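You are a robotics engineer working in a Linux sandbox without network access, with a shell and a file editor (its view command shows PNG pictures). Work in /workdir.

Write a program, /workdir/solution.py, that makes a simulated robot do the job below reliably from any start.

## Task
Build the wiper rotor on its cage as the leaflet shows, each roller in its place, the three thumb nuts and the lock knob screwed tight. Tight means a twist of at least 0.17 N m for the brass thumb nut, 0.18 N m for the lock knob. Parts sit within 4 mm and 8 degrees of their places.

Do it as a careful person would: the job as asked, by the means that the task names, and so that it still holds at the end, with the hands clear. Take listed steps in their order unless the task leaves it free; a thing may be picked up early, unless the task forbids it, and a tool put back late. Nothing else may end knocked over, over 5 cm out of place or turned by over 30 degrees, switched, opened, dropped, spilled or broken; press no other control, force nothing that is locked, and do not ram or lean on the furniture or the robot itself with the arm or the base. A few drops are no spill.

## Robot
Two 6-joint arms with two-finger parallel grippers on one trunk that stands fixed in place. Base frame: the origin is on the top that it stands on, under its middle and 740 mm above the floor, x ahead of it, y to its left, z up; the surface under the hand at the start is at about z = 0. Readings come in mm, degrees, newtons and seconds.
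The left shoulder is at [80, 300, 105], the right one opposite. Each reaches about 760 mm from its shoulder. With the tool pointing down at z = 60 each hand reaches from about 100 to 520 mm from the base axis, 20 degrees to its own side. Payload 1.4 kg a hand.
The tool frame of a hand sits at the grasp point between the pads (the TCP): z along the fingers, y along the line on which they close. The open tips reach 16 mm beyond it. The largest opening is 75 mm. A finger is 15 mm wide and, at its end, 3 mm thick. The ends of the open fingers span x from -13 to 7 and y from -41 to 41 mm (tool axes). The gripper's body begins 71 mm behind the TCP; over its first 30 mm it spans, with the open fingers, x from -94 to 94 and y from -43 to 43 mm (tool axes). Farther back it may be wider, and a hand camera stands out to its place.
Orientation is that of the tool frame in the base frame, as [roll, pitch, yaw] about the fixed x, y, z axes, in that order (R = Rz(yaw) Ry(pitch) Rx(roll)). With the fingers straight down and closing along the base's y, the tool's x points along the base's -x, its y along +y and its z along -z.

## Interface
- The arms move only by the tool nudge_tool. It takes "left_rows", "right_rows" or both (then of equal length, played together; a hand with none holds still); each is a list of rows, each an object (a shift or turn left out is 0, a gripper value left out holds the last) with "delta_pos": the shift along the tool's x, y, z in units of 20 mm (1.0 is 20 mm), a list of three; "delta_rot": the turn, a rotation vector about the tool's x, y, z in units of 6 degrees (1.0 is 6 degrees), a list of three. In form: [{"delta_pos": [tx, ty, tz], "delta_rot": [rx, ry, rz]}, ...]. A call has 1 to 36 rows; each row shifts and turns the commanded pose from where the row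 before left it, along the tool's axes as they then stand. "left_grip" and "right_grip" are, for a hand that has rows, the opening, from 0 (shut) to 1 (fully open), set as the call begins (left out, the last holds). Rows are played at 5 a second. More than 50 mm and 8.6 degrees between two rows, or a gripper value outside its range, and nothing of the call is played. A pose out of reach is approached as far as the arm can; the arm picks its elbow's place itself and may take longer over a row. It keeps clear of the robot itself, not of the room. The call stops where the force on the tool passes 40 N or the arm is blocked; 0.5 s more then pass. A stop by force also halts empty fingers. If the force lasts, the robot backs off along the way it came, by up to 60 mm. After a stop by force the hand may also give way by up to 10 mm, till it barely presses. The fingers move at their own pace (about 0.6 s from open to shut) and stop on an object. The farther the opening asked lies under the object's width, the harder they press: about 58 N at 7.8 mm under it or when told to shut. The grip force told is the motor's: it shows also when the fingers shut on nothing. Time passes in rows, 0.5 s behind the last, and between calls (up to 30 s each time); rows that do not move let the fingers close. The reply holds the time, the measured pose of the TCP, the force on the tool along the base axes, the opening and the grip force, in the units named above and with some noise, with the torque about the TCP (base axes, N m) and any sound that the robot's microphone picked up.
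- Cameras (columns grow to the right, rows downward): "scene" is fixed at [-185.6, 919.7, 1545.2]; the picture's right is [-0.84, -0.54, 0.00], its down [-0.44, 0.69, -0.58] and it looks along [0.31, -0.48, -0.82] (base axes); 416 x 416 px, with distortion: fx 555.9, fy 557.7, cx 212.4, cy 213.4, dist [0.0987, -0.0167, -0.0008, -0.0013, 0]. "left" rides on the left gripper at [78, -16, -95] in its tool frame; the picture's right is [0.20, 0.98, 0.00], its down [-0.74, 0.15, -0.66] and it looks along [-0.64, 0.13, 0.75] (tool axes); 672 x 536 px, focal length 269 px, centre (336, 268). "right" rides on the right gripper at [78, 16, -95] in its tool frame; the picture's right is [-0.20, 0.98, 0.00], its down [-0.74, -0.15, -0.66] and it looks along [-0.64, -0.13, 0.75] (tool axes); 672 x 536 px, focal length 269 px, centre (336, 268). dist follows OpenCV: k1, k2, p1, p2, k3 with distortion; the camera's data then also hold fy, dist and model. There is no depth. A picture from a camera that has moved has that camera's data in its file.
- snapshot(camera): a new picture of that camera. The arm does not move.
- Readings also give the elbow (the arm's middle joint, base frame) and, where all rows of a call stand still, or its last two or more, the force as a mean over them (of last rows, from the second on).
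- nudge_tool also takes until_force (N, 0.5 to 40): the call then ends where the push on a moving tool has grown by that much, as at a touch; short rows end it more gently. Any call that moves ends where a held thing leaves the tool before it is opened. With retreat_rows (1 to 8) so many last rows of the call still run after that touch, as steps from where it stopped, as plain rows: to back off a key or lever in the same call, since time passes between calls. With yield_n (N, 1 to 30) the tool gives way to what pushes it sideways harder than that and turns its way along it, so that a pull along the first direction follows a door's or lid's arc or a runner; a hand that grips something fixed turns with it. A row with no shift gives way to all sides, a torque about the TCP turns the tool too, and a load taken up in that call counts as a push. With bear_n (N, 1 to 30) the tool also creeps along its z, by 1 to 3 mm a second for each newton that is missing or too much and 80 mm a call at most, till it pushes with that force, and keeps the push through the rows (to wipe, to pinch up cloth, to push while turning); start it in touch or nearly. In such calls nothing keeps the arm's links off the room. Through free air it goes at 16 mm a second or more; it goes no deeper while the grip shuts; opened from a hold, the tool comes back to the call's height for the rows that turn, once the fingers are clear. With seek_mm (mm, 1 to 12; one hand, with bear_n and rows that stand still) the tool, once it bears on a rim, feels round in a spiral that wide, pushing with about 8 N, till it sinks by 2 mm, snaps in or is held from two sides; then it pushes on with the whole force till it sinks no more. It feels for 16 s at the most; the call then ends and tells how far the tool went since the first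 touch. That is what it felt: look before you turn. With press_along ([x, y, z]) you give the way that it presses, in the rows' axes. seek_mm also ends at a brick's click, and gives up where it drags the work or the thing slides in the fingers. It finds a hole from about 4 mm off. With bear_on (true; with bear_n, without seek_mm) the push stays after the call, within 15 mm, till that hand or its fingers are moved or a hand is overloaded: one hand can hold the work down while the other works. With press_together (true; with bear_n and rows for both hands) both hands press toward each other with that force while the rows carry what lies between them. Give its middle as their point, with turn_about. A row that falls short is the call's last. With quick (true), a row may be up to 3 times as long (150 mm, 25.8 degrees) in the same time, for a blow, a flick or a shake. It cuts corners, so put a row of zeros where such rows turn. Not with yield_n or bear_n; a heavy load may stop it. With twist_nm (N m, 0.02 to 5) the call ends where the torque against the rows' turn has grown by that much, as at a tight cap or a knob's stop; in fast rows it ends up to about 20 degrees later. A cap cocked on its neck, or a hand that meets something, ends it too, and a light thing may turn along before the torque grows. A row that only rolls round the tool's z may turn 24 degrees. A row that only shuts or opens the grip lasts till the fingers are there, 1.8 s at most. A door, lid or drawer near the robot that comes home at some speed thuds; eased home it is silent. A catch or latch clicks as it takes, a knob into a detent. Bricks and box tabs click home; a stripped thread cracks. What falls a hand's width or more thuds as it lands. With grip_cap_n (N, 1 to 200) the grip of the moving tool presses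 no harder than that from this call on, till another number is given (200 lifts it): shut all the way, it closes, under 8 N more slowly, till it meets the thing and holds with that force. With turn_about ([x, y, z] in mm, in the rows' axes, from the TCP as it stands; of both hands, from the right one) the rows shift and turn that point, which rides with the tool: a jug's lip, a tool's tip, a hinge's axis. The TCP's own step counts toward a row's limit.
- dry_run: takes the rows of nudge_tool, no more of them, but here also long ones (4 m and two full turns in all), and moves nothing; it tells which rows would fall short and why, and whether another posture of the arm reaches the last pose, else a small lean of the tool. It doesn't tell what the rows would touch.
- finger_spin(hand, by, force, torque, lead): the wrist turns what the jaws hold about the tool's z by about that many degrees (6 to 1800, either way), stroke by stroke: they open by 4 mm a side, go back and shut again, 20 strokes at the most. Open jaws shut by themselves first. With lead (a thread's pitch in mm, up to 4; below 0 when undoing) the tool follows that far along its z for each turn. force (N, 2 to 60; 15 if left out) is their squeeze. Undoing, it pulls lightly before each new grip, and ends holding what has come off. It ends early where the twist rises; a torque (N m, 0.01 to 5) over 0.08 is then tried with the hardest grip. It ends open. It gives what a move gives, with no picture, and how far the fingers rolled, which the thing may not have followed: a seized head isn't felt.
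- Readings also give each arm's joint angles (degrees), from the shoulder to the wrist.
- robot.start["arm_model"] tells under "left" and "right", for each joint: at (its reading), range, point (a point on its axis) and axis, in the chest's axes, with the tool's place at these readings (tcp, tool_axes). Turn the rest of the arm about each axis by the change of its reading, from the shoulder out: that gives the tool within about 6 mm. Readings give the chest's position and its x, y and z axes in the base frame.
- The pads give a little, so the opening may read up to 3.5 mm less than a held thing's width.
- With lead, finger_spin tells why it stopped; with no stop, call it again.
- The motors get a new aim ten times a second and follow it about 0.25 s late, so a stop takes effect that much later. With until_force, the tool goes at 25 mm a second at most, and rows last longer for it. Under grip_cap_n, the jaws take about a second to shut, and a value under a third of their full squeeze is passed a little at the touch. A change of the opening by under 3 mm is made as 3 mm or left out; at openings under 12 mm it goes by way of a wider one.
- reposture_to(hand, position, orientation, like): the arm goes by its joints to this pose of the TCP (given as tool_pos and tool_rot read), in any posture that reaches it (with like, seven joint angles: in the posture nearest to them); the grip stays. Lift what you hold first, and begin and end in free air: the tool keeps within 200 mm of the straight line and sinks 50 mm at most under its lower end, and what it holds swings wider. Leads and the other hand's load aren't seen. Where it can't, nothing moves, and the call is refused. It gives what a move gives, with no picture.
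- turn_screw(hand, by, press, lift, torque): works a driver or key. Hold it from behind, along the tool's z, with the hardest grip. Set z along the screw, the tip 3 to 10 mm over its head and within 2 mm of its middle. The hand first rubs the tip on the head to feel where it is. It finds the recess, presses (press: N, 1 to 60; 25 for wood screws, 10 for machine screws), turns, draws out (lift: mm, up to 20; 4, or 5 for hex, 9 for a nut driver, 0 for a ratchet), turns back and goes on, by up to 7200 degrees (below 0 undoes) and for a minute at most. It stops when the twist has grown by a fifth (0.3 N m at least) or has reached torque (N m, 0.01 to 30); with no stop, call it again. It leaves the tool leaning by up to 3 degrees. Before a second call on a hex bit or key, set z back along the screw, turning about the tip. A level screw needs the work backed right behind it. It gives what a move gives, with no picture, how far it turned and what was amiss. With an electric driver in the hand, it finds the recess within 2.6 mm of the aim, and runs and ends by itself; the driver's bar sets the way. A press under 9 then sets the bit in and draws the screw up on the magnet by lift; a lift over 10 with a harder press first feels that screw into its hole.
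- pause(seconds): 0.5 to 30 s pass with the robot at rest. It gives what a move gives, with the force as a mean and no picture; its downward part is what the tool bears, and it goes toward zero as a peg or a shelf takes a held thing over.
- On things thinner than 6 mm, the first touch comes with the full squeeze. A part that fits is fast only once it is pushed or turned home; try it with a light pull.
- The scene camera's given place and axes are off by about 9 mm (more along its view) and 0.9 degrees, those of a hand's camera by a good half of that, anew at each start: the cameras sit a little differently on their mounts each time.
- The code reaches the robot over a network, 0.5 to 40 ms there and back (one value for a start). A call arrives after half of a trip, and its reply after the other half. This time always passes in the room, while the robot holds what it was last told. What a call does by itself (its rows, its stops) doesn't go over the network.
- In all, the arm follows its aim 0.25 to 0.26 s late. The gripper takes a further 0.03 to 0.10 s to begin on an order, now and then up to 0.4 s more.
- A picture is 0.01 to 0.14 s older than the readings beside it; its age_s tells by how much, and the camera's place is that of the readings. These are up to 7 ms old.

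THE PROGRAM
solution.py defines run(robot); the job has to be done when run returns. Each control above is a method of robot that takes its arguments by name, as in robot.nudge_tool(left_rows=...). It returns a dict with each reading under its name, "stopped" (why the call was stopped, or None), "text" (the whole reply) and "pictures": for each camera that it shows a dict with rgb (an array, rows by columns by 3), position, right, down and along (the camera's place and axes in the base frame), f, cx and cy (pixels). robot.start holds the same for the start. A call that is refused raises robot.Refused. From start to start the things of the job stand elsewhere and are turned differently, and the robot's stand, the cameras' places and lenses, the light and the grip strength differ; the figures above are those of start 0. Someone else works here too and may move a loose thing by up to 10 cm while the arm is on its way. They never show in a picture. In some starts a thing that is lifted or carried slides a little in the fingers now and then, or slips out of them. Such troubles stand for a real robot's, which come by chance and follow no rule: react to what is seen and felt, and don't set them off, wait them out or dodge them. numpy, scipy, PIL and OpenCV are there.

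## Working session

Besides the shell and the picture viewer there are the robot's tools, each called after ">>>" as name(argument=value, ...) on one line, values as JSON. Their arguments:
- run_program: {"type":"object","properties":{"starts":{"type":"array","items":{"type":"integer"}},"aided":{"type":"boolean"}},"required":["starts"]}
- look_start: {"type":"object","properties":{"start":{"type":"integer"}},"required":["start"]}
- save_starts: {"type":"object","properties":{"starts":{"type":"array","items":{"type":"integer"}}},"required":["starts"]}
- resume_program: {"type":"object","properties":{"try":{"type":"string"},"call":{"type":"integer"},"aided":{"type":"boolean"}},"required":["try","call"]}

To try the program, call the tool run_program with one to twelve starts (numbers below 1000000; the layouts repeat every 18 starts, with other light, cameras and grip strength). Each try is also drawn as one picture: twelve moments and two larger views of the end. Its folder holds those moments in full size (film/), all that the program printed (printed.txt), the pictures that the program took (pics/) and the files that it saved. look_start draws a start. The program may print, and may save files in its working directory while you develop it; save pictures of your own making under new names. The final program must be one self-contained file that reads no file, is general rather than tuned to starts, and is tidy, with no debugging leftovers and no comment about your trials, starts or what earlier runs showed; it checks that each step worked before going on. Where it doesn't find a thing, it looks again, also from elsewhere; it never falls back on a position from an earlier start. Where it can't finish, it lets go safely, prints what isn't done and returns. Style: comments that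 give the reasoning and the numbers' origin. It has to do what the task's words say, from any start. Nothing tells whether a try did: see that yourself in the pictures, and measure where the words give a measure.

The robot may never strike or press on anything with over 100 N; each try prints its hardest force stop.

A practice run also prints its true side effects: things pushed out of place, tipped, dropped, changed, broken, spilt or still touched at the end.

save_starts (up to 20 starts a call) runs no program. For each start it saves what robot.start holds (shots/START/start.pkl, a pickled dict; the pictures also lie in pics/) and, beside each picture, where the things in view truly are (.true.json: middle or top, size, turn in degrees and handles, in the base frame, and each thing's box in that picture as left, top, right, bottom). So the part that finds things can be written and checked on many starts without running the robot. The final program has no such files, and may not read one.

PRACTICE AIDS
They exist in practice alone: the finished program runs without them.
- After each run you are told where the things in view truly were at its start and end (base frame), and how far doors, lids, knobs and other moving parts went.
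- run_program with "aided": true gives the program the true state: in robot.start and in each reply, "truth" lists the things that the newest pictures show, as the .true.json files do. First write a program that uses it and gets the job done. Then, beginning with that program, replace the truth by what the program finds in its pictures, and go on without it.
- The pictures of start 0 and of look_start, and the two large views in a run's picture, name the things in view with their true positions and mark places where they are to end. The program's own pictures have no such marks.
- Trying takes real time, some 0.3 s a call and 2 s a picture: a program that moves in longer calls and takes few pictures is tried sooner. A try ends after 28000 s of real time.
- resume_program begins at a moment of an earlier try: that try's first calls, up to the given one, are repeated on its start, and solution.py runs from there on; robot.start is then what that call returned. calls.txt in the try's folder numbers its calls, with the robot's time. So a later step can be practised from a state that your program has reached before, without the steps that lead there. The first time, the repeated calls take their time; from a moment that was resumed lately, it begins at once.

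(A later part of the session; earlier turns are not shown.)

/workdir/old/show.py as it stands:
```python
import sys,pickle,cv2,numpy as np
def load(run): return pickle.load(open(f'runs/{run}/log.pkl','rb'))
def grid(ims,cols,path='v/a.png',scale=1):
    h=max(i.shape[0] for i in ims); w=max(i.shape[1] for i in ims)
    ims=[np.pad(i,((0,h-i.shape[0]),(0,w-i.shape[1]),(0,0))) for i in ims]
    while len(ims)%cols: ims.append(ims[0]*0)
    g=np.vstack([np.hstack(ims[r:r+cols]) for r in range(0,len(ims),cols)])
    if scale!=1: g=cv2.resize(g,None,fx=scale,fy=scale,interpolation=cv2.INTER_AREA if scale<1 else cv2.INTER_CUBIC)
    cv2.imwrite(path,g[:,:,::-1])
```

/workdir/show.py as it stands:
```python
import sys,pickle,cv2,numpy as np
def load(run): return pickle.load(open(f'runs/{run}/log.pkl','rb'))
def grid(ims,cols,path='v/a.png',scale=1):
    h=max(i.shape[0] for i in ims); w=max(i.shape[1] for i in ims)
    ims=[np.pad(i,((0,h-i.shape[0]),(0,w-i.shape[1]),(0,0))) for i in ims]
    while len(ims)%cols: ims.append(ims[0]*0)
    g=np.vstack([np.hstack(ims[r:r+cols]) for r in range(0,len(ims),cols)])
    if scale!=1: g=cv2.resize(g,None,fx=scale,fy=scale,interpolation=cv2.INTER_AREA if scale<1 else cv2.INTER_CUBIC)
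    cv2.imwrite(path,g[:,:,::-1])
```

```bash
cd /workdir && cat src/i_plan.py src/j_bench.py
```

```text
# ---------------------------------------------------------------- the steps, and the ways to do them


class Step:
    """A part's place ("seat"), and the heights of the tip and of the ledges on which it may catch on its way there."""

    def __init__(self, kind, where, seat, ledges):
        self.kind, self.seat, self.entry = kind, seat, ledges[0]
        self.name = f"the {kind.name} {where}"
        self.bottom = seat[2, 3]
        self.ledges = [z for z in ledges if z > self.bottom + 3]
        # A nut or knob drops over the plain lead-in of its stud and then rests on the thread.
        self.threaded = kind in (NUT, KNOB)
        self.rest = self.entry - LEAD_IN if self.threaded else self.bottom
        self.begun = False  # whether a hand has set out for the place with a part

    def at_height(self, z, turn=0.0):
        return shifted(self.seat, Z * (z - self.bottom)) @ pose(turn=rmat(Z * turn))


LEAD_IN = 5.5
SHAFT_TOP = SPIDER_SEAT + SPIDER.height
# The leaflet's pictures 2, 3, 5 and 6: each rod's rollers from the bottom up.  The ring (picture 4) lies halfway.
ROLLERS = {"red": (LONG, SHORT, MEDIUM, MEDIUM), "green": (MEDIUM, MEDIUM, SHORT, LONG), "yellow": (SHORT, LONG, LONG, SHORT)}


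def leaflet_steps():
    """The leaflet's pictures 2 to 11."""
    steps, tops, rod = [], dict.fromkeys(RODS, CAGE_TOP), (ROD_TOP, ROD_SHOULDER)
    for layer in range(4):
        if layer == 2:
            steps.append(Step(RING, "on the rods", pose(Z * tops["red"]), rod))
            tops = {name: z + RING.height for name, z in tops.items()}
        for name, kinds in ROLLERS.items():
            steps.append(Step(kinds[layer], f"in layer {layer + 1} of the {name} rod", pose(RODS[name] + Z * tops[name]), rod))
            tops[name] += kinds[layer].height
    steps.append(Step(SPIDER, "on the rods", pose(Z * SPIDER_SEAT), (ROD_TOP,)))
    steps += [Step(NUT, f"on the {name} rod", pose(at + Z * (SPIDER_SEAT + 6)), (ROD_TOP,)) for name, at in RODS.items()]
    shaft = (SHAFT_TOP, SPIDER_SEAT + 60.5, SPIDER_SEAT + 41.6)
    return steps + [Step(kind, "on the shaft", pose(Z * (SPIDER_SEAT + z)), shaft) for kind, z in ((DISC, 28.2), (COUPLING, 41.6), (KNOB, 61.8))]


# The last 16 mm of a finger's pad, a wedge, in the tool frame.
PAD = np.array([[x, 0, z] for z in range(17) for x in range(-20, 8) if x >= -4 - 0.93 * (16 - z)], float)


def grip_at(at, turn):
    """The tool's pose in which the pads' lowest corner is as high as a point, and their lowest 9 mm centre on it."""
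    pad = PAD @ turn.T
    lowest = pad[:, 2].min()
    return pose(at - np.r_[pad[pad[:, 2] < lowest + 9, :2].mean(axis=0), lowest], turn)


def grips_on(part, pitch, cramped=False):
    """The poses of the tool, in a part's frame, in which it can take that part with the fingers leant by pitch.

    For a cramped place there are more of them: near the part's top and, if it lies, by its two ends.
    """
    kind = part.kind
    if part.upright:
        if kind is RING:
            # Across its wall, between two holes, so that the fingers go down between the rods.
            spots = [(polar(40, b + aside), b + aside + way) for b in (60, 180, 300) for aside in (0, -18, 18) for way in (90, -90)]
        else:
            # The coupling is drawn round but is 24 mm across one way and 28 the other, in step with its hexagon.
            spots = [(np.zeros(3), b) for b in range(0, 360, 6 if cramped else 60 if kind is COUPLING else 15)]
        heights = {kind.reach, kind.reach + kind.spare * cramped}
        return [grip_at(at + Z * height, tool_turn(bearing, pitch)) for at, bearing in spots for height in heights]
    # What has fallen over is taken across its axis, with the pads reaching 6 mm below it.
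    axis = heading(part.T[:3, 2])
    at = part.middle - Z * min(6, part.middle[2] - part.heights()[0] - 2.5)
    spots = [(at, bearing) for bearing in (range(0, 360, 15) if part.tilt > 160 else (axis, axis + 180))]
    if cramped and kind.either_way:
        spots += [(at - polar(before, axis + way), axis + way) for way in (90, -90) for before in (0, 4)]
    return [inv(part.T) @ grip_at(at, tool_turn(bearing, pitch)) for at, bearing in spots]


def by_its_ends(grip):
    return abs(grip[2, 1]) > 0.7


def from_above(kind, grip):
    """A grip on a part that may go on either way up, counted from the end that is to be its top."""
    return pose(Z * kind.height, rmat(X * 180)) @ grip if kind.either_way and grip[2, 2] > 0 else grip


def width_of(part, grip):
    """How wide a part is where the fingers take it."""
    kind = part.kind
    return kind.height if by_its_ends(grip) else kind.width if part.upright or kind is SPIDER else 2 * kind.radius


def opening_for(part, grip):
    return width_of(part, grip) + 13


def spare_of(part, grip):
    """How much higher than in this grip the pads could still take a part."""
    return max(part.kind.reach + part.kind.spare - apply(grip, PAD)[:, 2].min(), 0) * part.upright


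def release_for(kind):
    return kind.width + 7


def hung_up(part):
    """Whether a loose part is on a rod or the shaft; nothing else is higher than the cage."""
    return part.heights()[0] > CAGE_TOP + 3


def hover_for(part):
    """How far above its grip the hand waits and looks, and how far it lifts: clear of the part's top and of its rod."""
    low, high = part.heights()
    tip = SHAFT_TOP if part.kind in (DISC, COUPLING, KNOB) else ROD_TOP
    return max(35, high - low - part.kind.reach + 12, (tip + 12 - low) * hung_up(part))


def comfort(q):
    """Less near a joint's limit, with a straight elbow or with a wrist that is bent far aside."""
    return min(room(q), 10) / 2 - max(55 - q[2], 0) / 4 - abs(q[4] - 90) / 12


def rate_column(hand, T, heights, gap, obstacles, least=3.0):
    """How good it is to move the tool straight up and down through these heights above T; None if it can't be done."""
    postures = []
    for height in heights:
        postures.append(hand.arm.solve(shifted(T, Z * height)))
        if postures[-1] is None or any(span(postures[-1], q) < 50 for q in hand.refused):
            return None
    clear = 20.0
    for q in postures:
        clear = min(clear, obstacles.from_arm(hand.arm, q, gap))
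        if clear < least:
            return None
    return min(map(comfort, postures)) - 40 / clear


def rate_on_table(hand, part, grip, obstacles):
    """How good a grip is for taking a part from the table or setting it down there."""
    rise = hover_for(part)
    return rate_column(hand, part.T @ grip, (0, rise / 2, rise), opening_for(part, grip), obstacles)


def pick_options(hand, part, pitch, obstacles, cramped=False):
    """The grips with which a hand can take a part, each with its rating."""
    rated = [(rate_on_table(hand, part, grip, obstacles), grip) for grip in grips_on(part, pitch, cramped)]
    return [(rating, grip) for rating, grip in rated if rating is not None]


ABOVE = 20.0  # a part comes in so far above the tip that it has to go over


def lowest_height(hand, grip, step, turn, obstacles):
    """How far down its rod the hand can take a part before the gripper or the arm comes near anything."""
    lowest = step.entry
    for z in np.linspace(step.entry, step.rest, int((step.entry - step.rest) / 7) + 2):
        q = hand.arm.solve(step.at_height(z, turn) @ grip)
        if q is None or obstacles.from_arm(hand.arm, q, release_for(step.kind)) < 3:
            break
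        lowest = z
    return lowest


def place_option(hand, grip, step, obstacles, rotor):
    """The best turn of the part for this step, with its rating, or None.

    The less it has to slide by itself the better, and the rotor should not hide the tip from the camera.
    """
    heights = (ABOVE, 0, max(step.rest, step.ledges[-1] - 10) - step.entry)
    rated = [(rate_column(hand, step.at_height(step.entry, turn) @ grip, heights, release_for(step.kind), obstacles), turn)
             for turn in range(0, 360, step.kind.period or 15)]

    def drawback(turn):
        eye = (step.at_height(step.entry + ABOVE, turn) @ grip @ hand.arm.told_mount)[:3, 3]
        tip = apply(step.at_height(step.entry), circle(4, 1)[:, :3])
        hidden = np.any([part.hides(tip, eye) for part in rotor], axis=0).mean() if rotor else 0
        return (lowest_height(hand, grip, step, turn, obstacles) - step.rest) / 15 + 6 * hidden

    best = sorted(pair for pair in rated if pair[0] is not None)[-7:]
    return max([(rating - drawback(turn), turn) for rating, turn in best], default=None)


def looking_postures(arm, target):
    """Postures in which the camera looks down at a point from 20 or 30 cm, with the fingers out of the way."""
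    for bearing in range(-180, 180, 15):
        for distance, elevation, pitch in ((190, 30, 38), (200, 45, 22), (260, 50, 20), (280, 35, 35), (330, 65, 5)):
            eye = target - distance * polar(math.cos(math.radians(elevation)), bearing, -math.sin(math.radians(elevation)))
            turn = tool_turn(bearing, pitch)
            q = arm.solve(pose(eye - turn @ arm.told_mount[:3, 3], turn), 4)
            if q is not None:
                yield q


# ---------------------------------------------------------------- the bench: what lies where


class Bench:
    """The two hands and what is known of the things on the table."""

    def __init__(self, robot):
        self.hands = [Hand(robot, "left"), Hand(robot, "right")]
        self.active = self.hands[0]  # the hand that is at work; the other one is parked
        self.base, self.fixed, self.loose, self.mounted = None, [], [], []
        self.pending = None  # the part that was last let go over its place, till it is seen to be there
        self.doubted = []  # parts that were not there when a hand came for them
        self.views = []  # the pictures taken since a hand last came for a part
        self.chance = np.random.default_rng(0)

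    def other(self, hand):
        return self.hands[hand is self.hands[0]]

    def missing(self):
        """The kinds of the parts whose place is not known."""
        known = [part.kind for part in self.loose + self.mounted + [hand.held for hand in self.hands if hand.held]]
        return [kind for kind in KINDS for _ in range(kind.count - known.count(kind))]

    def obstacles(self, hand, without=None, planning=False):
        """All that the hand has to avoid, but for one part.  In planning, the other arm counts as parked."""
        other = self.other(hand)
        points = self.fixed + [surface(part, 3.5) for part in self.loose + self.mounted + [self.pending]
                               if part is not None and part is not without]
        return Obstacles(points + [arm_points(other.arm, PARKED if planning else other.q, other.gap)])

    def table(self):
        return Patch(apply(self.base, [-150, -780, 0]), apply(self.base, [780, 780, 0]))

    def survey(self):
        """Calibrates both arms and finds the parts."""
        for hand in self.hands:
            raise_hand(hand)
        for hand in self.hands:
            hand.travel(PARKED, first_obstacles(hand, self.other(hand)))
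        views = [view for hand in self.hands for view in look_round(hand, self.other(hand))]
        self.base = base_frame(self.hands)
        self.loose = find_parts(self.missing(), views, self.table(), [])
        if self.missing():
            for hand in self.hands:
                obstacles = first_obstacles(hand, self.other(hand))
                views += [go_and_look(hand, q, obstacles, 0) for q in sweep(SURVEY_SWINGS[:0:-1] - 14)]
                hand.travel(PARKED, obstacles)
            self.loose += find_parts(self.missing(), views, self.table(), self.loose)
        self.fixed = fixed_points(views, self.table(), self.base, self.loose)

    def park(self, hand):
        if span(hand.q, PARKED) > 30:
            hand.travel(PARKED, self.obstacles(hand))

    def go(self, hand, q, opening=None, then=()):
        """Takes a hand to a posture, with the other one parked."""
        self.park(self.other(hand))
        self.active = hand
        hand.travel(q, self.obstacles(hand), opening, then)

    def views_from(self, hand, postures):
        """Pictures from those of the postures that the hand can get to."""
        for q in postures:
            try:
                self.go(hand, q)
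            except Blocked:
                continue
            self.views.append(hand.look())
            yield self.views[-1]

    def views_of(self, target):
        """Pictures of a point from up to three sides with the active hand, then with the other."""
        for hand in (self.active, self.other(self.active)):
            obstacles, chosen = self.obstacles(hand, planning=True), []
            for q in sorted(looking_postures(hand.arm, target), key=lambda q: span(q, hand.q)):
                sight = target - hand.arm.camera(q)[:3, 3]
                # The fingers stay 90 mm high, above any part whose place is not known.
                if (len(chosen) < 3 and all(angle(sight, old) > 30 for _, old in chosen)
                        and hand.arm.tool(q)[2, 3] > 90 and obstacles.clearance(hand.arm, q, hand.gap) > 22):
                    chosen.append((q, sight))
            yield from self.views_from(hand, [q for q, _ in chosen])

    def find_in(self, patch):
        """Notes the missing parts that show on the patch in the latest views.  Returns whether all are known now."""
        # The leaflet's drawings look like parts, so whatever stands up and is wider than a part is left out.
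        relief = self.fixed[0]
        raised = cKDTree(relief[relief[:, 2] > 20, :2]).query(np.dstack([patch.x, patch.y]), distance_upper_bound=6)[0] < 5
        patch.free = ~ndimage.binary_opening(raised, np.ones((19, 19)), border_value=1)
        # What a hand has come for twice in vain is likely something else.
        false = [part for part in self.doubted if sum(overlap(part, other) for other in self.doubted) > 1]
        for part in find_parts(self.missing(), self.views, patch, self.loose + self.mounted + false, fallen=True):
            self.loose.append(part)
            # A part that the survey overlooked has got into the relief.
            self.fixed[0] = self.fixed[0][np.linalg.norm((self.fixed[0] - part.at)[:, :2], axis=1) > (part.kind.radius + 12) * part.upright]
        return not self.missing()

    def search(self, near):
        """Looks for the missing parts: round a place, then all over the table."""
        for _ in self.views_of(near * [1, 1, 0]):
            if len(self.views) > 1 and self.find_in(Patch(near - 250, near + 250)):
                return
        for hand in (self.active, self.other(self.active)):
            if list(self.views_from(hand, sweep(SURVEY_SWINGS + self.chance.uniform(-14, 14)))) and self.find_in(self.table()):
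                return
        self.doubted, self.views = [], []
        raise Lost("not to be found: " + ", ".join(kind.name for kind in self.missing()))

    def anchor(self, view, hiders):
        """Finds a picture's slack by the edges of the jig and the spider, so that it shows the tips just where they are."""
        index = np.arange(6)
        for reach in (6, 4, 3, 2):
            equations = Equations(6)
            equations.expect(index, -view.slack, 2 * SLACK)
            for thing in [PLATE, ROD_TIPS] + [part for part in self.mounted if part.kind is SPIDER]:
                match = Match(view, thing, reach, [JIG] + self.mounted + hiders)
                equations.add_edges(index, -match.rows(view.eye), match)
            view.update(view.slack + equations.solve())


# How far a part may sit from where it was thought to be in the fingers (tool axes): they centre it between
# them, but it can slide along the pads and swivel about the line between them.
IN_HAND = np.array([1.5, 0.3, 1.5, 1, 2, 1])
SLID = np.array([6, 0.5, 6, 1.5, 15, 1.5])


def gauge(bench, hand):
    """Measures where the held part is relative to the jig.  Returns the twist by which it was not where it was thought.

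    Its pose in the hand is then set so that the readings give that relation, which also takes up what the
    arm's calibration misses just here.
    """
    if not hand.holds():
        raise Failed("it has slipped out of the fingers")
    view, kind = hand.look(), hand.held.kind
    bench.anchor(view, [kind.at(view.tool @ hand.held.T)])
    guess, axes = kind.at(view.tool @ hand.held.T), view.tool[:3, :3]
    hiders = [JIG, Gripper(view.tool, view.gap)] + bench.mounted

    def fitted(spread, slides, swivels):
        starts = [view.tool @ twisted(hand.held.T, np.array([x, 0, z, 0, swivel, 0]), Z * 8) for x, z in slides for swivel in swivels]
        return fit(guess, starts, [view], spread, hiders, axes, masked=False, reaches=(4, 3, 3, 2, 2))

    share, part = fitted(IN_HAND, grid(3, 1.5), [0])
    first = share
    if share < 0.65:
        wide = fitted(SLID, grid(12, 2), range(-24, 25, 6))
        if wide[0] > share + 0.12:
            share, part = wide
    LOG_("gauge", first, share, between(guess.T, part.T), view.slack)
    if share < 0.3:
        raise Failed("it does not show between the fingers as it should")
    hand.held.T = inv(hand.tool) @ part.T
    return between(guess.T, part.T)


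def on_rod_in(bench, view, step):
    """The step's part at the height where it best fits a picture, and its likeness there."""
    bench.anchor(view, [step.kind.at(step.at_height(step.rest))])
    scored = []
    for z in np.r_[step.rest, step.bottom:step.entry + 2:2.5]:
        T = step.at_height(z)
        share, part = fit(step.kind.at(T), [T], [view], [0.3, 0.3, 1.5, 1, 1, 1], [JIG] + bench.mounted, reaches=(3, 2, 2))
        scored.append((likeness(share, part, [view]), part))
        if scored[0][0] > 0.8:
            break
    return max(scored, key=lambda pair: pair[0])


def seen_on_rod(bench, step):
    """The step's part as it shows on its rod or shaft, at whatever height; None if it is not there."""
    scored = []
    for view in bench.views_of(step.at_height(step.rest + step.kind.height / 2)[:3, 3]):
        scored.append(on_rod_in(bench, view, step))
        LOG_("seen", scored[-1][0], scored[-1][1].at[2] - step.rest)
        if scored[-1][0] > 0.65 or len(scored) == 3:
            break
    score, part = max(scored, key=lambda pair: pair[0], default=(0, None))
    return part if score > 0.5 else None
```

```bash
cd /workdir && cat src/k_work.py src/l_run.py
```

```text
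# ---------------------------------------------------------------- taking parts and setting them down

# The wrist cannot point the fingers straight down as high as the rods' tips, so parts are mounted with leaning
# fingers.  At the table they can lean from about 40 degrees back to 45 forward.
MOUNTING_PITCHES = (30, 24, 36, 42, 50, 55, 60)


class Way:
    """Which hand takes which part, and how (the tool's pose in the part's frame); where it goes, if onto the table."""

    def __init__(self, rating, hand, part, grip, landing=None):
        self.rating, self.hand, self.part, self.grip, self.landing = rating, hand, part, grip, landing


def direct_way(bench, step, parts):
    """The best way in which one hand can take one of the parts and mount it, or None."""
    ways, period = [], step.kind.period or 15
    for hand in bench.hands:
        everything = bench.obstacles(hand, planning=True)
        near = [bench.obstacles(hand, part, planning=True) for part in parts]
        for pitch in MOUNTING_PITCHES:
            placings = {}
            for part, obstacles in zip(parts, near):
                # A part that lies is taken with the fingers leant back, and stands up as they lean forward.
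                table_pitch = pitch - part.tilt * (not part.upright)
                for rating, grip in pick_options(hand, part, table_pitch, obstacles) if table_pitch > -42 else []:
                    top_grip = from_above(step.kind, grip)
                    # Grips that differ by whole periods of the part are mounted alike.
                    alike = round(heading(top_grip[:3, 1])) % period, round(top_grip[2, 2], 1), round(top_grip[2, 3])
                    if alike not in placings:
                        placings[alike] = top_grip[2, 2] < 0 and place_option(hand, top_grip, step, everything, bench.mounted)
                    if placings[alike]:
                        rating += placings[alike][0] - abs(pitch - 30) / 3 + (hand is bench.active)
                        ways.append(Way(rating, hand, part, grip))
            if any(way.hand is hand and way.rating > -4 for way in ways):
                break
    # What stands near the jig should go first, as the growing rotor will be in the way.
    return max(ways, key=lambda way: way.rating + max(160 - np.linalg.norm(way.part.middle[:2]), 0) / 5, default=None)


def free_spots(bench, kind, hands):
    """Places on the table for a part, with room for the fingers, that lie well for the hands; the best first."""
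    x, y = np.mgrid[190:480:20, -560:561:20].reshape(2, -1)
    spots = apply(bench.base, np.c_[x, y, 0 * x])
    points = np.vstack(bench.fixed + [surface(part, 8) for part in bench.loose])
    free = cKDTree(points[:, :2]).query(spots[:, :2])[0] - kind.size
    # An arm is most at ease about 330 mm from its shoulder.
    shoulders = [apply(hand.arm.foot(), hand.arm.shoulder) * [1, 1, 0] for hand in hands]
    awkward = np.max([abs(np.linalg.norm(spots - shoulder, axis=1) - 330) for shoulder in shoulders], axis=0)
    chosen = []
    for i in np.argsort(awkward / 3 - np.minimum(free, 75)):
        if free[i] > 12 and len(chosen) < 10 and all(np.linalg.norm(spots[i] - spot) > 40 for spot in chosen):
            chosen.append(spots[i])
    return chosen


def landing_pitches(kind, grip, tilt):
    """The fingers' pitches at which a part in this grip can be let go so that it settles with the tilt.

    Each comes with the pitch at which it would have just that tilt.  The less it has to rock the better.
    """
    if by_its_ends(grip):
        return [(pitch, pitch) for pitch in (30, 0) if tilt == 90]
    axis = tool_turn(0, 0) @ grip[2, :3]
    lean = heading([axis[2], axis[0]])
    exact = {round(wrap(lean - sign * tilt, 180 if kind.either_way else 360), 1) for sign in (1, -1)}
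    pairs = [(pitch - math.copysign(share * kind.catch, pitch), pitch) for share in (0, 0.4, 0.7, 1) for pitch in exact]
    return [pair for pair in pairs if -45 < pair[0] < 70]


def landing(hand, kind, grip, tilt, spot, obstacles):
    """The part as it is best let go over the spot and as it will then rest, or None."""
    def part_at(bearing, pitch):
        return kind.resting(spot, tool_turn(bearing, pitch) @ grip[:3, :3].T)

    for pitch, exact in landing_pitches(kind, grip, tilt):
        rated = [(rate_on_table(hand, part_at(bearing, pitch), grip, obstacles), bearing) for bearing in range(0, 360, 15)]
        best = max([pair for pair in rated if pair[0] is not None], default=None)
        if best:
            return part_at(best[1], pitch), part_at(best[1], exact)
    return None


def table_picks(bench, parts):
    """The best ways to take one of the parts, for each hand and pitch; the best first."""
    picks = []
    for cramped, nudge in ((False, 0), (True, 0), (True, 7)):
        for hand, part in itertools.product(bench.hands, parts):
            obstacles = bench.obstacles(hand, part, planning=True)
            obstacles.nudge = nudge
            for pitch in range(-40, 61, 5) if cramped or not part.upright else range(-40, 46, 10):
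                options = sorted(pick_options(hand, part, pitch, obstacles, cramped), key=lambda pair: -pair[0])
                picks += [Way(rating - abs(pitch - 30) / 8 - nudge, hand, part, grip) for rating, grip in options[:1 if part.upright else 2]]
        if any(way.rating > -8 for way in picks):
            break
    return sorted(picks, key=lambda way: -way.rating)


def relay_way(bench, step, parts):
    """A way to move one of the parts to where it can be mounted from; else to where it is nearer upright or easier to take."""
    kind, picks, first = step.kind, table_picks(bench, parts), None
    nearest = min(bench.hands, key=lambda hand: np.linalg.norm(apply(hand.arm.foot(), hand.arm.shoulder)))
    for tilt in kind.tilts:
        able = [way for way in picks if tilt < way.part.tilt + 20 and landing_pitches(kind, way.grip, tilt)]
        # A part that is to be righted is taken with the pitch that leaves least for the way down.
        able.sort(key=lambda way: max(abs(landing_pitches(kind, way.grip, tilt)[0][1]), 45))
        for way in [way for hand in bench.hands for way in [way for way in able if way.hand is hand][:2]]:
            obstacles = bench.obstacles(way.hand, way.part, planning=True)
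            spots = free_spots(bench, kind, [way.hand, nearest]) + free_spots(bench, kind, [way.hand])
            landings = filter(None, (landing(way.hand, kind, way.grip, tilt, spot, obstacles) for spot in spots))
            for release, settled in itertools.islice(landings, 4):
                relay = Way(way.rating, way.hand, way.part, way.grip, release)
                if direct_way(bench, step, [settled]):
                    return relay
                first = first or relay
    return first


def pick(bench, way):
    """Looks at a part from close above, takes it and lifts it."""
    hand, part, kind = way.hand, way.part, way.part.kind
    rise, spare, T = Z * hover_for(part), Z * spare_of(part, way.grip), part.T @ way.grip
    bench.go(hand, hand.posture(shifted(T, rise)), opening_for(part, way.grip), then=[hand.posture(shifted(T, spare))])
    view, bench.views = hand.look(), []
    bench.loose.remove(part)
    spread = [5, 5, 0.7, 2, 2, 5] if kind is RING else [5, 5, 0.7, 0.01, 0.01, 5]
    share, seen = fit(part, around(part.T, 10, 2), [view], spread, [JIG] + bench.mounted + bench.loose, reaches=(5, 4, 3, 2, 2))
    LOG_("pick fit", kind.name, share, colour_share(seen, [view]), between(part.T, seen.T))
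    if likeness(share, seen, [view]) < 0.5:
        # If it is found here again, the next try will come from another side.
        hand.refused.append(hand.q)
        bench.doubted.append(part)
        raise Failed("it is no longer where it was")
    bench.loose.append(seen)
    T = seen.T @ way.grip
    hand.settle(hand.posture(shifted(T, rise)))
    # Beside its own feet the robot may not let the fingers go all the way down.
    descents = filter(None, (hand.line_rows(shifted(T, share * spare), 7) for share in (0, 0.4, 0.7, 1)))
    rows = next(filter(hand.allowed, descents), None)
    if rows is None:
        hand.refused.append(hand.q)
        raise Blocked("seen from close by, it is out of reach in this way")
    bench.loose.remove(seen)
    why = hand.play(rows) or hand.play(hand.still(4), 0)
    LOG_("shut", hand.gap, between(T, hand.tool)[:3], hand.force, why)
    # The pads give, so the gap reads up to 3.5 mm less than the part's width.
    if why or not -5.5 < hand.gap - width_of(part, way.grip) < 4.5:
        bench.doubted.append(part)
        hand.grip(opening_for(part, way.grip))
        hand.line(shifted(T, rise), 9)
        raise Failed("the fingers missed it")
    # The fingers have pushed the part to the middle between them.
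    in_hand = inv(hand.tool) @ seen.T
    hand.held = kind.at(shifted(in_hand, -Y * apply(in_hand, way.grip[:3, 3])[1]))
    hand.line(shifted(hand.goal, rise), 9)


def set_down(bench, hand, part):
    """Puts the held part on the table in the pose of "part", and lifts the open fingers away."""
    grip, rise = inv(hand.held.T), Z * hover_for(part)
    T = part.T @ grip
    bench.go(hand, hand.posture(shifted(T, rise)), then=[hand.posture(T)])
    # The command goes 2 mm too low, so that the part surely touches.
    hand.line(shifted(T, -Z * 2), 5)
    LOG_("set down", part.kind.at(hand.tool @ hand.held.T).heights(), hand.force)
    hand.held = None
    hand.grip(hand.gap + 13)
    hand.line(shifted(T, rise), 7)


def put_away(bench, hand):
    """Sets the held part down on a free spot, upright if it can."""
    kind, grip, obstacles = hand.held.kind, inv(hand.held.T), bench.obstacles(hand, planning=True)
    for tilt in kind.tilts:
        for spot in free_spots(bench, kind, [hand]):
            found = landing(hand, kind, grip, tilt, spot, obstacles)
            if found:
                return set_down(bench, hand, found[0])
    raise Failed(f"there is no place to set the {kind.name} down")


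# ---------------------------------------------------------------- putting parts on


def held_height(hand):
    return (hand.tool @ hand.held.T)[2, 3]


def stir(hand, step, turn, radius):
    """Presses the part lightly on the ledge that it has caught on, and circles it till its bore finds the way.

    The arm yields by a millimetre to each newton, so a command 5 mm too low presses with 5 N.  What has to
    fit in its turn as well is rocked to and fro meanwhile.
    """
    z, grip = held_height(hand) - 5, inv(hand.held.T)
    rock = {RING: 1.5, SPIDER: 1.5, COUPLING: 2 * radius}.get(step.kind, 0)
    shares = np.r_[np.linspace(0.3, 1, 14), 1, 1, 0.8, 0.5, 0, 0]
    hand.move([hand.posture(shifted(step.at_height(z, turn + rock * share * math.sin(0.7 * i)), polar(radius * share, 50 * i)) @ grip)
               for i, share in enumerate(shares)])


def lower(bench, hand, step, turn):
    """Takes the held part down over the tip and each ledge.  Returns whether it went all the way."""
    grip = inv(hand.held.T)
    lowest = lowest_height(hand, grip, step, turn, bench.obstacles(hand))
    for ledge in step.ledges:
        goal = max(ledge - 12, lowest - 5)
        for radius in (3, 5, 7, None):
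            hand.line(step.at_height(goal, turn) @ grip, 4)
            LOG_("lower", goal - ledge, between(step.at_height(ledge, turn), hand.tool @ hand.held.T), hand.force)
            if held_height(hand) < ledge - 3.2:
                break
            if radius is None:
                return False
            stir(hand, step, turn, radius)
    if step.threaded:
        # Its 5 mm of lead-in are too little to go by the readings of so soft an arm.
        gauge(bench, hand)
        LOG_("on the stud", between(step.at_height(step.rest, turn), hand.tool @ hand.held.T))
        return held_height(hand) < step.rest + LEAD_IN / 2
    if goal > lowest - 2:
        hand.line(step.at_height(lowest - 2 * (lowest == step.rest), turn) @ grip, 9)
    LOG_("lowest", held_height(hand) - lowest, lowest - step.rest, hand.force)
    return True


def withdraw(bench, hand, step):
    """Lets go and lifts the fingers clear of the tip and of the part."""
    hand.held, bench.pending = None, step.kind.at(step.at_height(step.rest))
    hand.grip(release_for(step.kind))
    T, top = hand.goal, max(step.entry, step.rest + step.kind.height)
    for height in (28, 22, 16, 0, -20):
        rows = hand.line_rows(shifted(T, Z * max(top + height - T[2, 3], 10)), 14)
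        if rows and hand.allowed(rows):
            return hand.move(rows)


def bring_over(bench, hand, step):
    """Brings the held part to just above its tip, upright as measured.  Returns the turn that it has there."""
    for _ in range(4):
        option = place_option(hand, inv(hand.held.T), step, bench.obstacles(hand, planning=True), bench.mounted)
        if option is None:
            break
        over, down = (hand.posture(step.at_height(z, option[1]) @ inv(hand.held.T)) for z in (step.entry + ABOVE, step.entry))
        try:
            bench.go(hand, over, then=[down])
        except Blocked:
            continue
        moved = gauge(bench, hand)
        q = hand.arm.solve(step.at_height(step.entry + 8, option[1]) @ inv(hand.held.T), 1)
        # If it has slid or swivelled much, the hand has to go to a new posture and measure again.
        if q is not None and np.linalg.norm(moved[:3]) < 5 and np.linalg.norm(moved[3:]) < 4:
            for _ in range(3):
                if np.linalg.norm(hand.settle(q)[:2]) < 1.2:
                    break
            return option[1]
    raise Failed("it sits badly in the hand")


def put_on(bench, hand, step):
    """Takes the held part down its rod or the shaft and lets it go."""
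    step.begun = True
    hand.held.T = inv(from_above(step.kind, inv(hand.held.T)))
    for _ in range(4):
        turn = bring_over(bench, hand, step)
        over = step.at_height(step.entry + ABOVE, turn) @ inv(hand.held.T)
        try:
            if lower(bench, hand, step, turn):
                return withdraw(bench, hand, step)
        except Failed as trouble:
            print(f"While lowering {step.name}: {trouble}")
            if not hand.holds():
                return withdraw(bench, hand, step)
        hand.line(over, 6)
    raise Failed("it would not go on")


# ---------------------------------------------------------------- screwing

# The task asks for 0.17 and 0.18 N m; the arm's friction adds up to 0.07 N m to a reading.
TIGHT = 0.25
# The threads have a pitch of 1 mm and take six turns.
MOST_TURNING = 9 * 360


def widest_stroke(bench, step):
    """The hand, grip and range of turns that give the longest stroke round a nut or knob.

    The wrist's own roll is of no use, as the fingers lean; the whole hand swings about the stud.
    """
    best, turns = (0,), np.arange(-180, 180, 4)
    for hand in bench.hands:
        obstacles = bench.obstacles(hand, bench.pending, planning=True)
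        for pitch in (16, 20, 30, 42, 55):
            grip = grip_at(Z * (step.kind.reach + 1.5), tool_turn(0, pitch))
            free = [all(rate_column(hand, step.at_height(step.bottom, turn) @ grip, (0, step.rest - step.bottom + 1), gap, obstacles, 2.5)
                        is not None for gap in (step.kind.width - 1.5, release_for(step.kind))) for turn in turns]
            for stretch, in ndimage.find_objects(ndimage.label(free)[0]):
                low, high = turns[stretch][[0, -1]]
                hover = hand.arm.solve(step.at_height(step.rest + 16, (low + high) / 2) @ grip)
                rating = min(high - low, 140) - abs(pitch - 30) / 3
                if hover is not None and rating > best[0] and all(span(hover, q) > 50 for q in hand.refused):
                    best = (rating, hand, grip, low, high)
    if best[0] < 12:
        raise Failed("no hand can turn it")
    return best[1:]


def twist_about(hand, point):
    """The clockwise twist that the hand puts on an upright axis through the point, N m."""
    to_world = hand.arm.foot()[:3, :3]
    return (to_world @ hand.torque + np.cross((hand.tool[:3, 3] - point) / 1000, to_world @ hand.force))[2]


def screw(bench, step, part):
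    """Turns a nut or knob clockwise, stroke by stroke, till it withstands the twist that counts as tight."""
    hand, grip, low, high = widest_stroke(bench, step)
    middle, z, opening = (low + high) / 2, part.at[2], release_for(step.kind)
    LOG_("stroke", hand.name, low, high, angle(grip[:3, 2], -Z))

    def arc(start, end, pace=8.3):
        turns = np.linspace(start, end, int(abs(end - start) / pace) + 2)
        return [hand.posture(step.at_height(z, turn) @ grip) for turn in np.r_[start, turns]]

    def turn_now():
        return heading((inv(step.seat) @ hand.tool @ inv(grip))[:3, 0])

    def withstands():
        """The arm is a spring: a command 14 degrees past a seated nut twists it with about 0.4 N m."""
        hand.move(arc(turn_now(), middle + 7), opening)
        hand.play(arc(middle + 7, middle + 7) + arc(middle + 7, middle - 7, 2) + arc(middle - 7, middle - 7), 0)
        LOG_("test", twist_about(hand, part.at), turn_now() - middle, hand.gap)
        return hand.holds() and twist_about(hand, part.at) > TIGHT

    bench.go(hand, hand.posture(step.at_height(max(z, step.rest - 2) + 16, middle) @ grip), opening + 4)
    turned, stops = 0, 0
    try:
        hand.line(step.at_height(z, middle) @ grip, 5)
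        hand.lag = np.zeros(6)
        while turned < MOST_TURNING:
            hand.move(arc(turn_now(), high), opening)
            stopped = hand.play(arc(high, low), 0, twist_nm=TIGHT)
            if not hand.holds():
                raise Failed("the fingers lost it")
            turned += max(high - turn_now(), 10)
            z = max(step.bottom, part.at[2] - turned / 360 - 1)
            STROKE_(hand, step, stopped, high - turn_now(), turned, z)
            # A stroke is stopped by the twist beyond the friction, so three such stops in a row are proof too.
            stops = stops + 1 if stopped and "torque" in stopped else 0
            if (stopped or turned > (part.at[2] - step.bottom + 1) * 360) and (withstands() or stops == 3):
                return True
        return False
    finally:
        hand.move(arc(turn_now(), middle), opening)
        hand.line(step.at_height(step.rest + 14, middle) @ grip, 6)


# ---------------------------------------------------------------- the job

# The task allows 4 mm; the pictures give a part's height to about 1.5 mm.
SEATED = 3.0


def bring(bench, step):
    """Takes a part to its place, or one stage nearer to it."""
    parts = [part for part in bench.loose if part.kind is step.kind]
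    parts = [part for part in parts if hung_up(part)] or parts
    if not parts:
        raise Failed("none is known to be on the table")
    way = direct_way(bench, step, parts) or relay_way(bench, step, parts)
    if way is None:
        # They may have been seen wrongly, so they are looked for anew, and every posture gets another chance.
        bench.loose = [part for part in bench.loose if part not in parts]
        bench.doubted += parts
        for hand in bench.hands:
            hand.refused = []
        raise Failed("no hand can get at it")
    LOG_("way", way.hand.name, way.rating, angle((way.part.T @ way.grip)[:3, 2], -Z), way.part.tilt, apply(inv(bench.base), way.part.at),
         way.landing and (apply(inv(bench.base), way.landing.at), way.landing.tilt))
    pick(bench, way)
    if way.landing is None:
        put_on(bench, way.hand, step)
    else:
        set_down(bench, way.hand, way.landing)


def free_hand(bench):
    hand = bench.active
    if hand.held is not None and hand.holds():
        put_away(bench, hand)
    hand.held = None


def take_stock(bench, step):
    """Finds out where the part has got to.  Returns it if it rests in its place."""
    free_hand(bench)
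    near = bench.active.tool[:3, 3]
    bench.loose = [part for part in bench.loose if not hung_up(part)]
    part = seen_on_rod(bench, step) if step.begun and step.kind in bench.missing() else None
    if part is not None and part.at[2] < step.rest + SEATED:
        return part
    bench.pending = None
    if part is not None:
        print(f"{step.name} has hung up {part.at[2] - step.rest:.0f} mm too high")
        bench.loose.append(part)
    elif bench.missing():
        bench.search(near)
    return None


def mount(bench, step):
    """Gets a part to rest in its place, whatever happens to it on the way."""
    searches = 0
    for _ in range(16):
        for action in (bring, take_stock):
            try:
                part = None if action is bring and (bench.active.held or bench.pending) else action(bench, step)
            except Failed as trouble:
                print(f"Trouble with {step.name}: {trouble}")
                searches += isinstance(trouble, Lost)
                continue
            if part is not None:
                return part
        if searches == 3:
            break
    raise Failed(f"{step.name} could not be mounted")


def tighten(bench, step, part):
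    """Screws a nut or knob home, and looks whether it has gone down all the way."""
    for _ in range(4):
        try:
            tight = screw(bench, step, part)
        except Failed as trouble:
            print(f"Trouble in screwing {step.name}: {trouble}")
            tight = None
        part = seen_on_rod(bench, step)
        if part is None:
            bench.pending, tight = None, None
            part = mount(bench, step)
        if tight is not None and part.at[2] < step.bottom + SEATED:
            if not tight:
                print(f"Not sure: the fingers slip on {step.name} before they feel it to be tight")
            return
    raise Failed(f"{step.name} could not be screwed home")


def run(robot):
    bench, steps = Bench(robot), leaflet_steps()
    try:
        bench.survey()
        while steps:
            step = steps[0]
            BEGIN_(bench, step)
            for hand in bench.hands:
                hand.refused = []
            part = mount(bench, step)
            if step.threaded:
                tighten(bench, step, part)
            bench.mounted.append(step.kind.at(step.seat))
            bench.pending = None
            steps.pop(0)
    except Failed as trouble:
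        print(f"Gave up: {trouble}.  Not done: " + "; ".join(step.name for step in steps))
    try:
        if bench.fixed:
            free_hand(bench)
            bench.park(bench.active)
    except Failed as trouble:
        print(f"The hands could not be cleared away: {trouble}")
```

```bash
cd /workdir && cat dev.py plan_all.py; ls runs shots | head -80
```

```text
# loads the program's sources into the caller's namespace, with helpers for offline work
import glob,pickle,sys,os,time
for _f in sorted(glob.glob('/workdir/src/*.py')): exec(compile(open(_f).read(),_f,'exec'))
from show import load
from scipy.spatial.transform import Rotation as Rot
np.set_printoptions(precision=2,suppress=True,linewidth=220)
View.rgb=property(lambda s: s.fine/np.float32(64))
def read_T(r,h): return pose(r[h+'_tool_pos'],Rot.from_euler('xyz',r[h+'_tool_rot'],degrees=True).as_matrix())
def cam_T(pic): return pose(pic['position'],np.array([pic['right'],pic['down'],pic['along']]).T)
def old_views(run,h,tags):
    L=[l for l in load(run) if l['cam']==h]
    A=Arm(1 if h=='left' else -1,inv(read_T(L[0]['r'],h))@cam_T(L[0]['pic']))
    return A,{t:[View(A,A.read_joints(read_T(l['r'],h)),l['r'][h+'_finger_gap'],l['pic']) for l in L if l['tag']==t] for t in tags}
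def paint(view,things,k=2,masked=True,gamma=.8,mask=False):
    im=cv2.resize((255*(view.rgb/255)**gamma).astype(np.uint8),None,fx=k,fy=k,interpolation=cv2.INTER_CUBIC)
    if mask:
        cs=cv2.findContours(cv2.resize(view.open,None,fx=k,fy=k),cv2.RETR_LIST,cv2.CHAIN_APPROX_NONE)[0]; cv2.drawContours(im,cs,-1,(0,255,255),1)
    for t in things:
        for p in Match(view,t,2,things,masked).pixels: cv2.circle(im,tuple(np.round((p+.5)*k-.5).astype(int).tolist()),1,(255,0,255),-1)
    return im
def runlog(run):
    R=pickle.load(open(f'/workdir/runs/{run}/log.pkl','rb'))
    return R
def pic_of(l):
    p=l['pic']
    return dict(p,rgb=cv2.imdecode(np.frombuffer(p['rgb'],np.uint8),1)) if isinstance(p['rgb'],bytes) else p
def view_of(l):
    A=Arm(1 if l['h']=='left' else -1,l['mount']); A.errors,A.placement=l['errors'].copy(),l['placement']
    return View(A,l['q'],l['gap'],pic_of(l))
def kind_named(n): return [k for k in KINDS if k.name==n][0]
def LOG_(*a): print(*a)
def put(im,name='a'): cv2.imwrite(f'/workdir/v/{name}.png',np.ascontiguousarray(im[...,::-1]))
def tile(ims,cols): 
    ims=list(ims)+[0*ims[0]]*(-len(ims)%cols); return np.vstack([np.hstack(ims[i:i+cols]) for i in range(0,len(ims),cols)])
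def embed_marks(*pairs):
    out=[]
    for run,call in pairs:
        M=runlog(run)['marks']; out.append(dict(M[call],fixed=M['fixed']))
    embed(out)
def replay(run,tags=None,fresh=False):
    "views of a run, per hand, with arms as last logged (or uncalibrated)"
    L=runlog(run)['log']; arms={}; V={'left':[],'right':[]}
    for l in L:
        A=arms[l['h']]=Arm(1 if l['h']=='left' else -1,l['mount'])
        if not fresh: A.errors,A.placement=l['errors'].copy(),l['placement']
    for n,l in enumerate(L):
        if tags is None or l['tag'] in tags:
            v=View(arms[l['h']],l['q'],l['gap'],pic_of(l)); v.n=n; v.tag=l['tag']; v.truth=l['truth']; V[l['h']].append(v)
    return arms,V
def calibrated(run):
    f=f'/workdir/v/cal_{run}.pkl'; A,V=replay(run,('round',),fresh=True)
    if os.path.exists(f):
        for h,(e,p,sl) in pickle.load(open(f,'rb')).items():
            A[h].errors,A[h].placement=e,p
            for v,s in zip(V[h],sl): v.update(s)
        return A,V
    for h in V:
        place_arm(A[h],V[h]); calibrate_on_edges(A[h],V[h],[],PLATE,[],(6,5,4,3)); calibrate_on_edges(A[h],V[h],[v for v in V[h] if v.gap>70],JIG,[],(4,3,3,2,2))
    pickle.dump({h:(A[h].errors,A[h].placement,[v.slack for v in V[h]]) for h in V},open(f,'wb'))
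    return A,V
def truths(run):
    "every thing that the run's pictures showed, by first sighting"
    out=[]
    for l in runlog(run)['log']:
        for t in l['truth'] or []:
            if not any(t['name']==o['name'] and np.linalg.norm(np.subtract(t['centre'],o['centre']))<8 for o in out): out.append(t)
    return out
def embed(obj,path='/workdir/state.py'):
    import base64,zlib
    open(path,'w').write('import base64,zlib,pickle\nSTATE=pickle.loads(zlib.decompress(base64.b64decode("%s")))\n'%base64.b64encode(zlib.compress(pickle.dumps(obj))).decode())
def fit_model(fn,p,spread,T,views,free=(3,3,.2,.2,.2,5),reaches=(6,5,4,3,3,2,2,2)):
    "fits a parametric shape and its pose to several views"
    names=list(p); x=np.array([p[k] for k in names],float); x0=x.copy(); sp=np.array([spread.get(k,2) for k in names]); T0=T
    mk=lambda x: fn(**dict(zip(names,x)))
    for reach in reaches:
        n=len(x); E=Equations(n+6+6*len(views)); E.expect(np.arange(n),x0-x,sp); E.expect(n+np.arange(6),between(T,T0),free)
        th=Thing('x',mk(x),T); alt=[mk(x+1e-4*e) for e in np.eye(n)]; ag=[]
        for i,v in enumerate(views):
            si=n+6+6*i+np.arange(6); E.expect(si,-v.slack,SLACK*1.5)
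            m=Match(v,th,reach); eye=apply(inv(T),v.eye); o=th.shape.outline(eye)[:,:3]
            if not len(m.points): continue
            k=cKDTree(apply(T,o)).query(m.points)[1]
            J=np.array([((((a.outline(eye)[:,:3]-o)[k]/1e-4)@T[:3,:3].T)*m.gradient).sum(1) if len(a.outline(eye))==len(o) else 0*k for a in alt]).T
            E.add(np.r_[np.arange(n+6),si],np.c_[J,m.rows(T[:3,3]),-m.rows(v.eye)],m.offset,m.weights()*4); ag.append(round(m.agreement()/len(m.points),2))
        s=E.solve(); x=x+s[:n]; T=twisted(T,s[n:n+6])
        for i,v in enumerate(views): v.update(v.slack+s[n+6+6*i:n+12+6*i])
    print({k:round(float(a),2) for k,a in zip(names,x)},'at',T[:3,3],rvec(T),ag)
    return Thing('x',mk(x),T)
def crop(view,things,c,size,out=400,dots=True,gamma=.7,masked=True):
    p,d=view.project(np.asarray(c,float)); r=view.f*size/d; k=out/(2*r)
    M=np.array([[k,0,out/2-k*p[0]],[0,k,out/2-k*p[1]]])
    im=cv2.warpAffine((255*(view.rgb/255)**gamma).astype(np.uint8),M,(out,out),flags=cv2.INTER_CUBIC)
    for t in things if dots else []:
        for q in Match(view,t,2,things,masked).pixels: cv2.circle(im,tuple(np.round((q-p)*k+out/2).astype(int).tolist()),1,(255,0,255),-1)
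    return im
RUNS={int(r.split('start')[1]):r for r in ['007_start0','007_start15','007_start17']+[f'008_start{i}' for i in (2,3,4,5,6)]+[f'012_start{i}' for i in (1,7,8,9,10,11,12,13,14,16)]}
RUNS=dict(sorted(RUNS.items()))
def kind_of(name): return [k for k in KINDS if k.name in name][0] if any(k.name in name for k in KINDS) else None
def world_truth(run,A):
    "true parts in the world frame, by the mean of both arms' idea of the base"
    out=[]
    for t in truths(run):
        k=kind_of(t['name'])
        if k: out.append((k,apply(base_of(A),t['centre'])*[1,1,0],t))
    return out
def base_of(A):
    l,r=[apply(A[h].foot(),A[h].shoulder) for h in ('left','right')]; R=rmat(Z*(heading(l-r)-90))
    return pose((l+r)/2*[1,1,0]-R@[60,0,0],R)
def found_parts(s): return [[k for k in KINDS if k.name==n][0].at(T) for n,T in pickle.load(open(f'/workdir/v/parts{s}.pkl','rb'))]
def mosaic(views,low,high,z=10,cell=1.):
    P=Patch.__new__(Patch); P.CELL=cell; P.__init__(low,high); acc=0; n=0
    for v in views:
        m=P.from_above(v,v.open,z)[...,None]*1./(np.sqrt((P.x-v.eye[0])**2+(P.y-v.eye[1])**2+v.eye[2]**2)[...,None]/300)**8
        acc=acc+m*np.dstack([P.from_above(v,np.ascontiguousarray(v.rgb[...,c]*MAT_COLOUR[c]/v.mat[c]),z) for c in range(3)]); n=n+m
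    return np.clip(acc/(n+1e-9),0,255).astype(np.uint8)[::-1,::-1].copy()
class H:
    def __init__(s,name,arm): s.name=name; s.arm=arm; s.q=PARKED.copy(); s.gap=75
def crop2(view,part,hiders,c,size,out=330,masked=True,extra=()):
    im=crop(view,[],c,size,out); p,d=view.project(np.asarray(c,float)); k=out/(2*view.f*size/d)
    for t,col in [(part,(255,0,255))]+[(e,(0,255,255)) for e in extra]:
        m=Match(view,t,2,hiders,masked)
        for q,o,s in zip(m.pixels,m.offset,m.strength): cv2.circle(im,tuple(np.round((q-p)*k+out/2).astype(int).tolist()),1,col if abs(o)<1 and s>.3 else (255,255,0),-1)
    return im
def held_at(l): return kind_named(l['held'][0]).at(l['held'][1].copy())
def regauge(R,call,size=32,out=400):
    "replays the gauge whose picture was this call"
    l=[l for l in R['log'] if l['call']==call][0]; v=view_of(l); b=bench_at(R,max(k for k in R['marks'] if k!='fixed' and k<=call))
    h=[h for h in b.hands if h.name==l['h']][0]; h.q=l['q']; h.gap=l['gap']; h.held=held_at(l); h.look=lambda: v
    gauge(b,h); part=h.held.kind.at(h.tool@h.held.T); hid=[JIG]+b.mounted+[part,Gripper(v.tool,v.gap)]
    return crop2(v,part,hid,part.at+Z*min(0,part.kind.height/2-6),size,out,masked=False,extra=[ROD_TIPS])
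class FH(Hand):
    def __init__(s,name,arm,q=PARKED): s.name=name; s.arm=arm; s.q=q.copy(); s.aim=q.copy(); s.lag=np.zeros(6); s.gap=s.opening=75; s.held=None; s.rows=0; s.refused=[]
    def allowed(s,goals): return min(from_robot(s.arm,q,s.opening) for q in goals)>-4
    def play(s,goals,opening=None,**k):
        s.q=goals[-1].copy(); s.aim=s.q+s.lag; s.rows+=len(goals)
        if opening is not None: s.gap=s.opening=opening
def bench_at(R,call=None):
    M=R['marks']; S=M[call or min(k for k in M if k!='fixed')]; b=Bench.__new__(Bench); b.hands=[]
    for n,d in zip(('left','right'),S['hands']):
        A=Arm(1 if n=='left' else -1,d['mount']); A.errors,A.placement=d['errors'],d['placement']; h=FH(n,A,d['q']); h.gap=d['gap']; h.opening=d['opening']; b.hands.append(h)
        h.held=kind_named(d['held'][0][0]).at(d['held'][0][1]) if d['held'] else None
    b.active=b.hands[0]; b.doubted=[]; b.pending=None; b.views=[]; b.base=S['base']; b.fixed=[p/4 for p in M['fixed']]; b.loose,b.mounted=[[kind_named(n).at(T) for n,T in S[k]] for k in ('loose','mounted')]
    return b
def layout(s):
    "a bench with fake hands for a surveyed layout"
    f=f'/workdir/v/bench{s}.pkl'
    if not os.path.exists(f):
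        A,V=calibrated(RUNS[s]); b=Bench.__new__(Bench); b.hands=[FH(h,A[h]) for h in ('left','right')]; b.base=base_frame(b.hands)
        fixed=fixed_points(V['left']+V['right'],b.table(),b.base,found_parts(s))
        pickle.dump(([(A[h].told_mount,A[h].errors,A[h].placement) for h in ('left','right')],fixed),open(f,'wb'))
    arms,fixed=pickle.load(open(f,'rb')); b=Bench.__new__(Bench); b.hands=[]
    for n,side,(m,e,p) in zip(('left','right'),(1,-1),arms):
        A=Arm(side,m); A.errors,A.placement=e,p; b.hands.append(FH(n,A))
    b.base=base_frame(b.hands); b.fixed=fixed; b.loose=found_parts(s); b.mounted=[]; b.active=b.hands[0]; b.doubted=[]; b.pending=None; b.views=[]; b.chance=np.random.default_rng(0)
    return b
def state_before(R,call): return bench_at(R,max(k for k in R['marks'] if k!='fixed' and k<=call))
def shot(R,call): return [l for l in R['log'] if l['call']==call][0]
exec(open('dev.py').read())
def fake_move(b,step,out):
    "plans and routes one part to its place"
    for k in range(12):
        parts=[p for p in b.loose if p.kind is step.kind]
        w=direct_way(b,step,parts) or relay_way(b,step,parts); h=w.hand; T=w.part.T@w.grip
        try: b.go(h,h.posture(shifted(T,Z*hover_for(w.part))),opening_for(w.part),then=[h.posture(T)])
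        except Blocked as e: out.append('B'+str(e)[:8]); continue
        b.loose.remove(w.part); g=from_above(step.kind,w.grip); h.held=step.kind.at(inv(g)); h.gap=h.opening=width_of(w.part)-1.5
        if w.landing:
            out.append(f'[relay {step.kind.name} {h.name[0]}{w.rating:.0f} p{angle(T[:3,2],-Z):.0f} {apply(inv(b.base),w.part.at)[:2].round()}t{w.part.tilt:.0f}->{apply(inv(b.base),w.landing.at)[:2].round()}t{w.landing.tilt:.0f}]')
            T=w.landing.T@w.grip; b.go(h,h.posture(shifted(T,Z*hover_for(w.landing))),then=[h.posture(T)]); h.held=None
            t=min(step.kind.tilts,key=lambda t:abs(t-w.landing.tilt)+100*(t>0 and w.landing.tilt<step.kind.catch+1)); ax=w.landing.T[:3,2]; ax=-ax if step.kind.either_way and ax[2]<0 else ax
            R=w.landing.T[:3,:3] if w.landing.tilt<.1 or w.landing.tilt>179.9 else rmat(unit(np.cross(Z,ax))*(t-w.landing.tilt))@w.landing.T[:3,:3]
            p=step.kind.resting(w.landing.middle*[1,1,0],R)
            if p.upright: p=step.kind.resting(p.middle*[1,1,0],rmat(Z*heading(R[:,0])))
            b.loose.append(p); continue
        out.append(f'{h.name[0]}{w.rating:.0f}')
        for i in range(4):
            o=place_option(h,g,step,b.obstacles(h,planning=True),b.mounted)
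            if o is None: raise Failed('no place option')
            try: b.go(h,h.posture(step.at_height(step.entry+ABOVE,o[1])@g),then=[h.posture(step.at_height(step.entry,o[1])@g)]); h.held=None; return
            except Blocked as e: out.append('P'+str(e)[:8])
        raise Failed('blocked')
    raise Failed('rounds')
if __name__=='__main__' and sys.argv[0].endswith('plan_all.py'):
  for s in map(int,sys.argv[1:]):
    b=layout(s); out=[]; t=time.time()
    for step in leaflet_steps():
        for h in b.hands: h.refused=[]
        try: fake_move(b,step,out)
        except (Failed,IndexError) as e: out.append(f'<<{step.name}: {e}>>'); b.hands[0].held=b.hands[1].held=None
        if step.threaded:
            try: h,g,lo,hi=widest_stroke(b,step); out.append(f'({h.name[0]}{angle(g[:3,2],-Z):.0f}:{hi-lo})'); b.go(h,h.posture(step.at_height(step.rest+16,(lo+hi)/2)@g),33)
            except Failed as e: out.append(f'<<{e}>>')
        b.mounted.append(step.kind.at(step.seat))
    print(s,*out,f'{time.time()-t:.0f}s',sum(h.rows for h in b.hands),flush=True)
runs:
002_start0
003_start0
004_start0
004_start1
004_start2
004_start3
005_start0
005_start1
005_start2
006_start0
007_start0
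007_start15
007_start17
008_start1
008_start2
008_start3
008_start4
008_start5
008_start6
008_start7
008_start8
009_start0
010_start0
011_start0
012_start1
012_start10
012_start11
012_start12
012_start13
012_start14
012_start16
012_start7
012_start8
012_start9
013_start0
013_start15
013_start3
014_start0
015_start0
016_start0
017_start0
018_start2
018_start3
018_start6
018_start7
019_start2
019_start3
019_start6
019_start7
020_start2
020_start3
021_start18
021_start19
021_start20
021_start21
021_start22
021_start23
021_start24
021_start25
021_start26
021_start27
021_start28
021_start29
022_start30
022_start31
022_start32
022_start33
022_start34
022_start35

shots:
0
1
10
11
12
13
14
15
```

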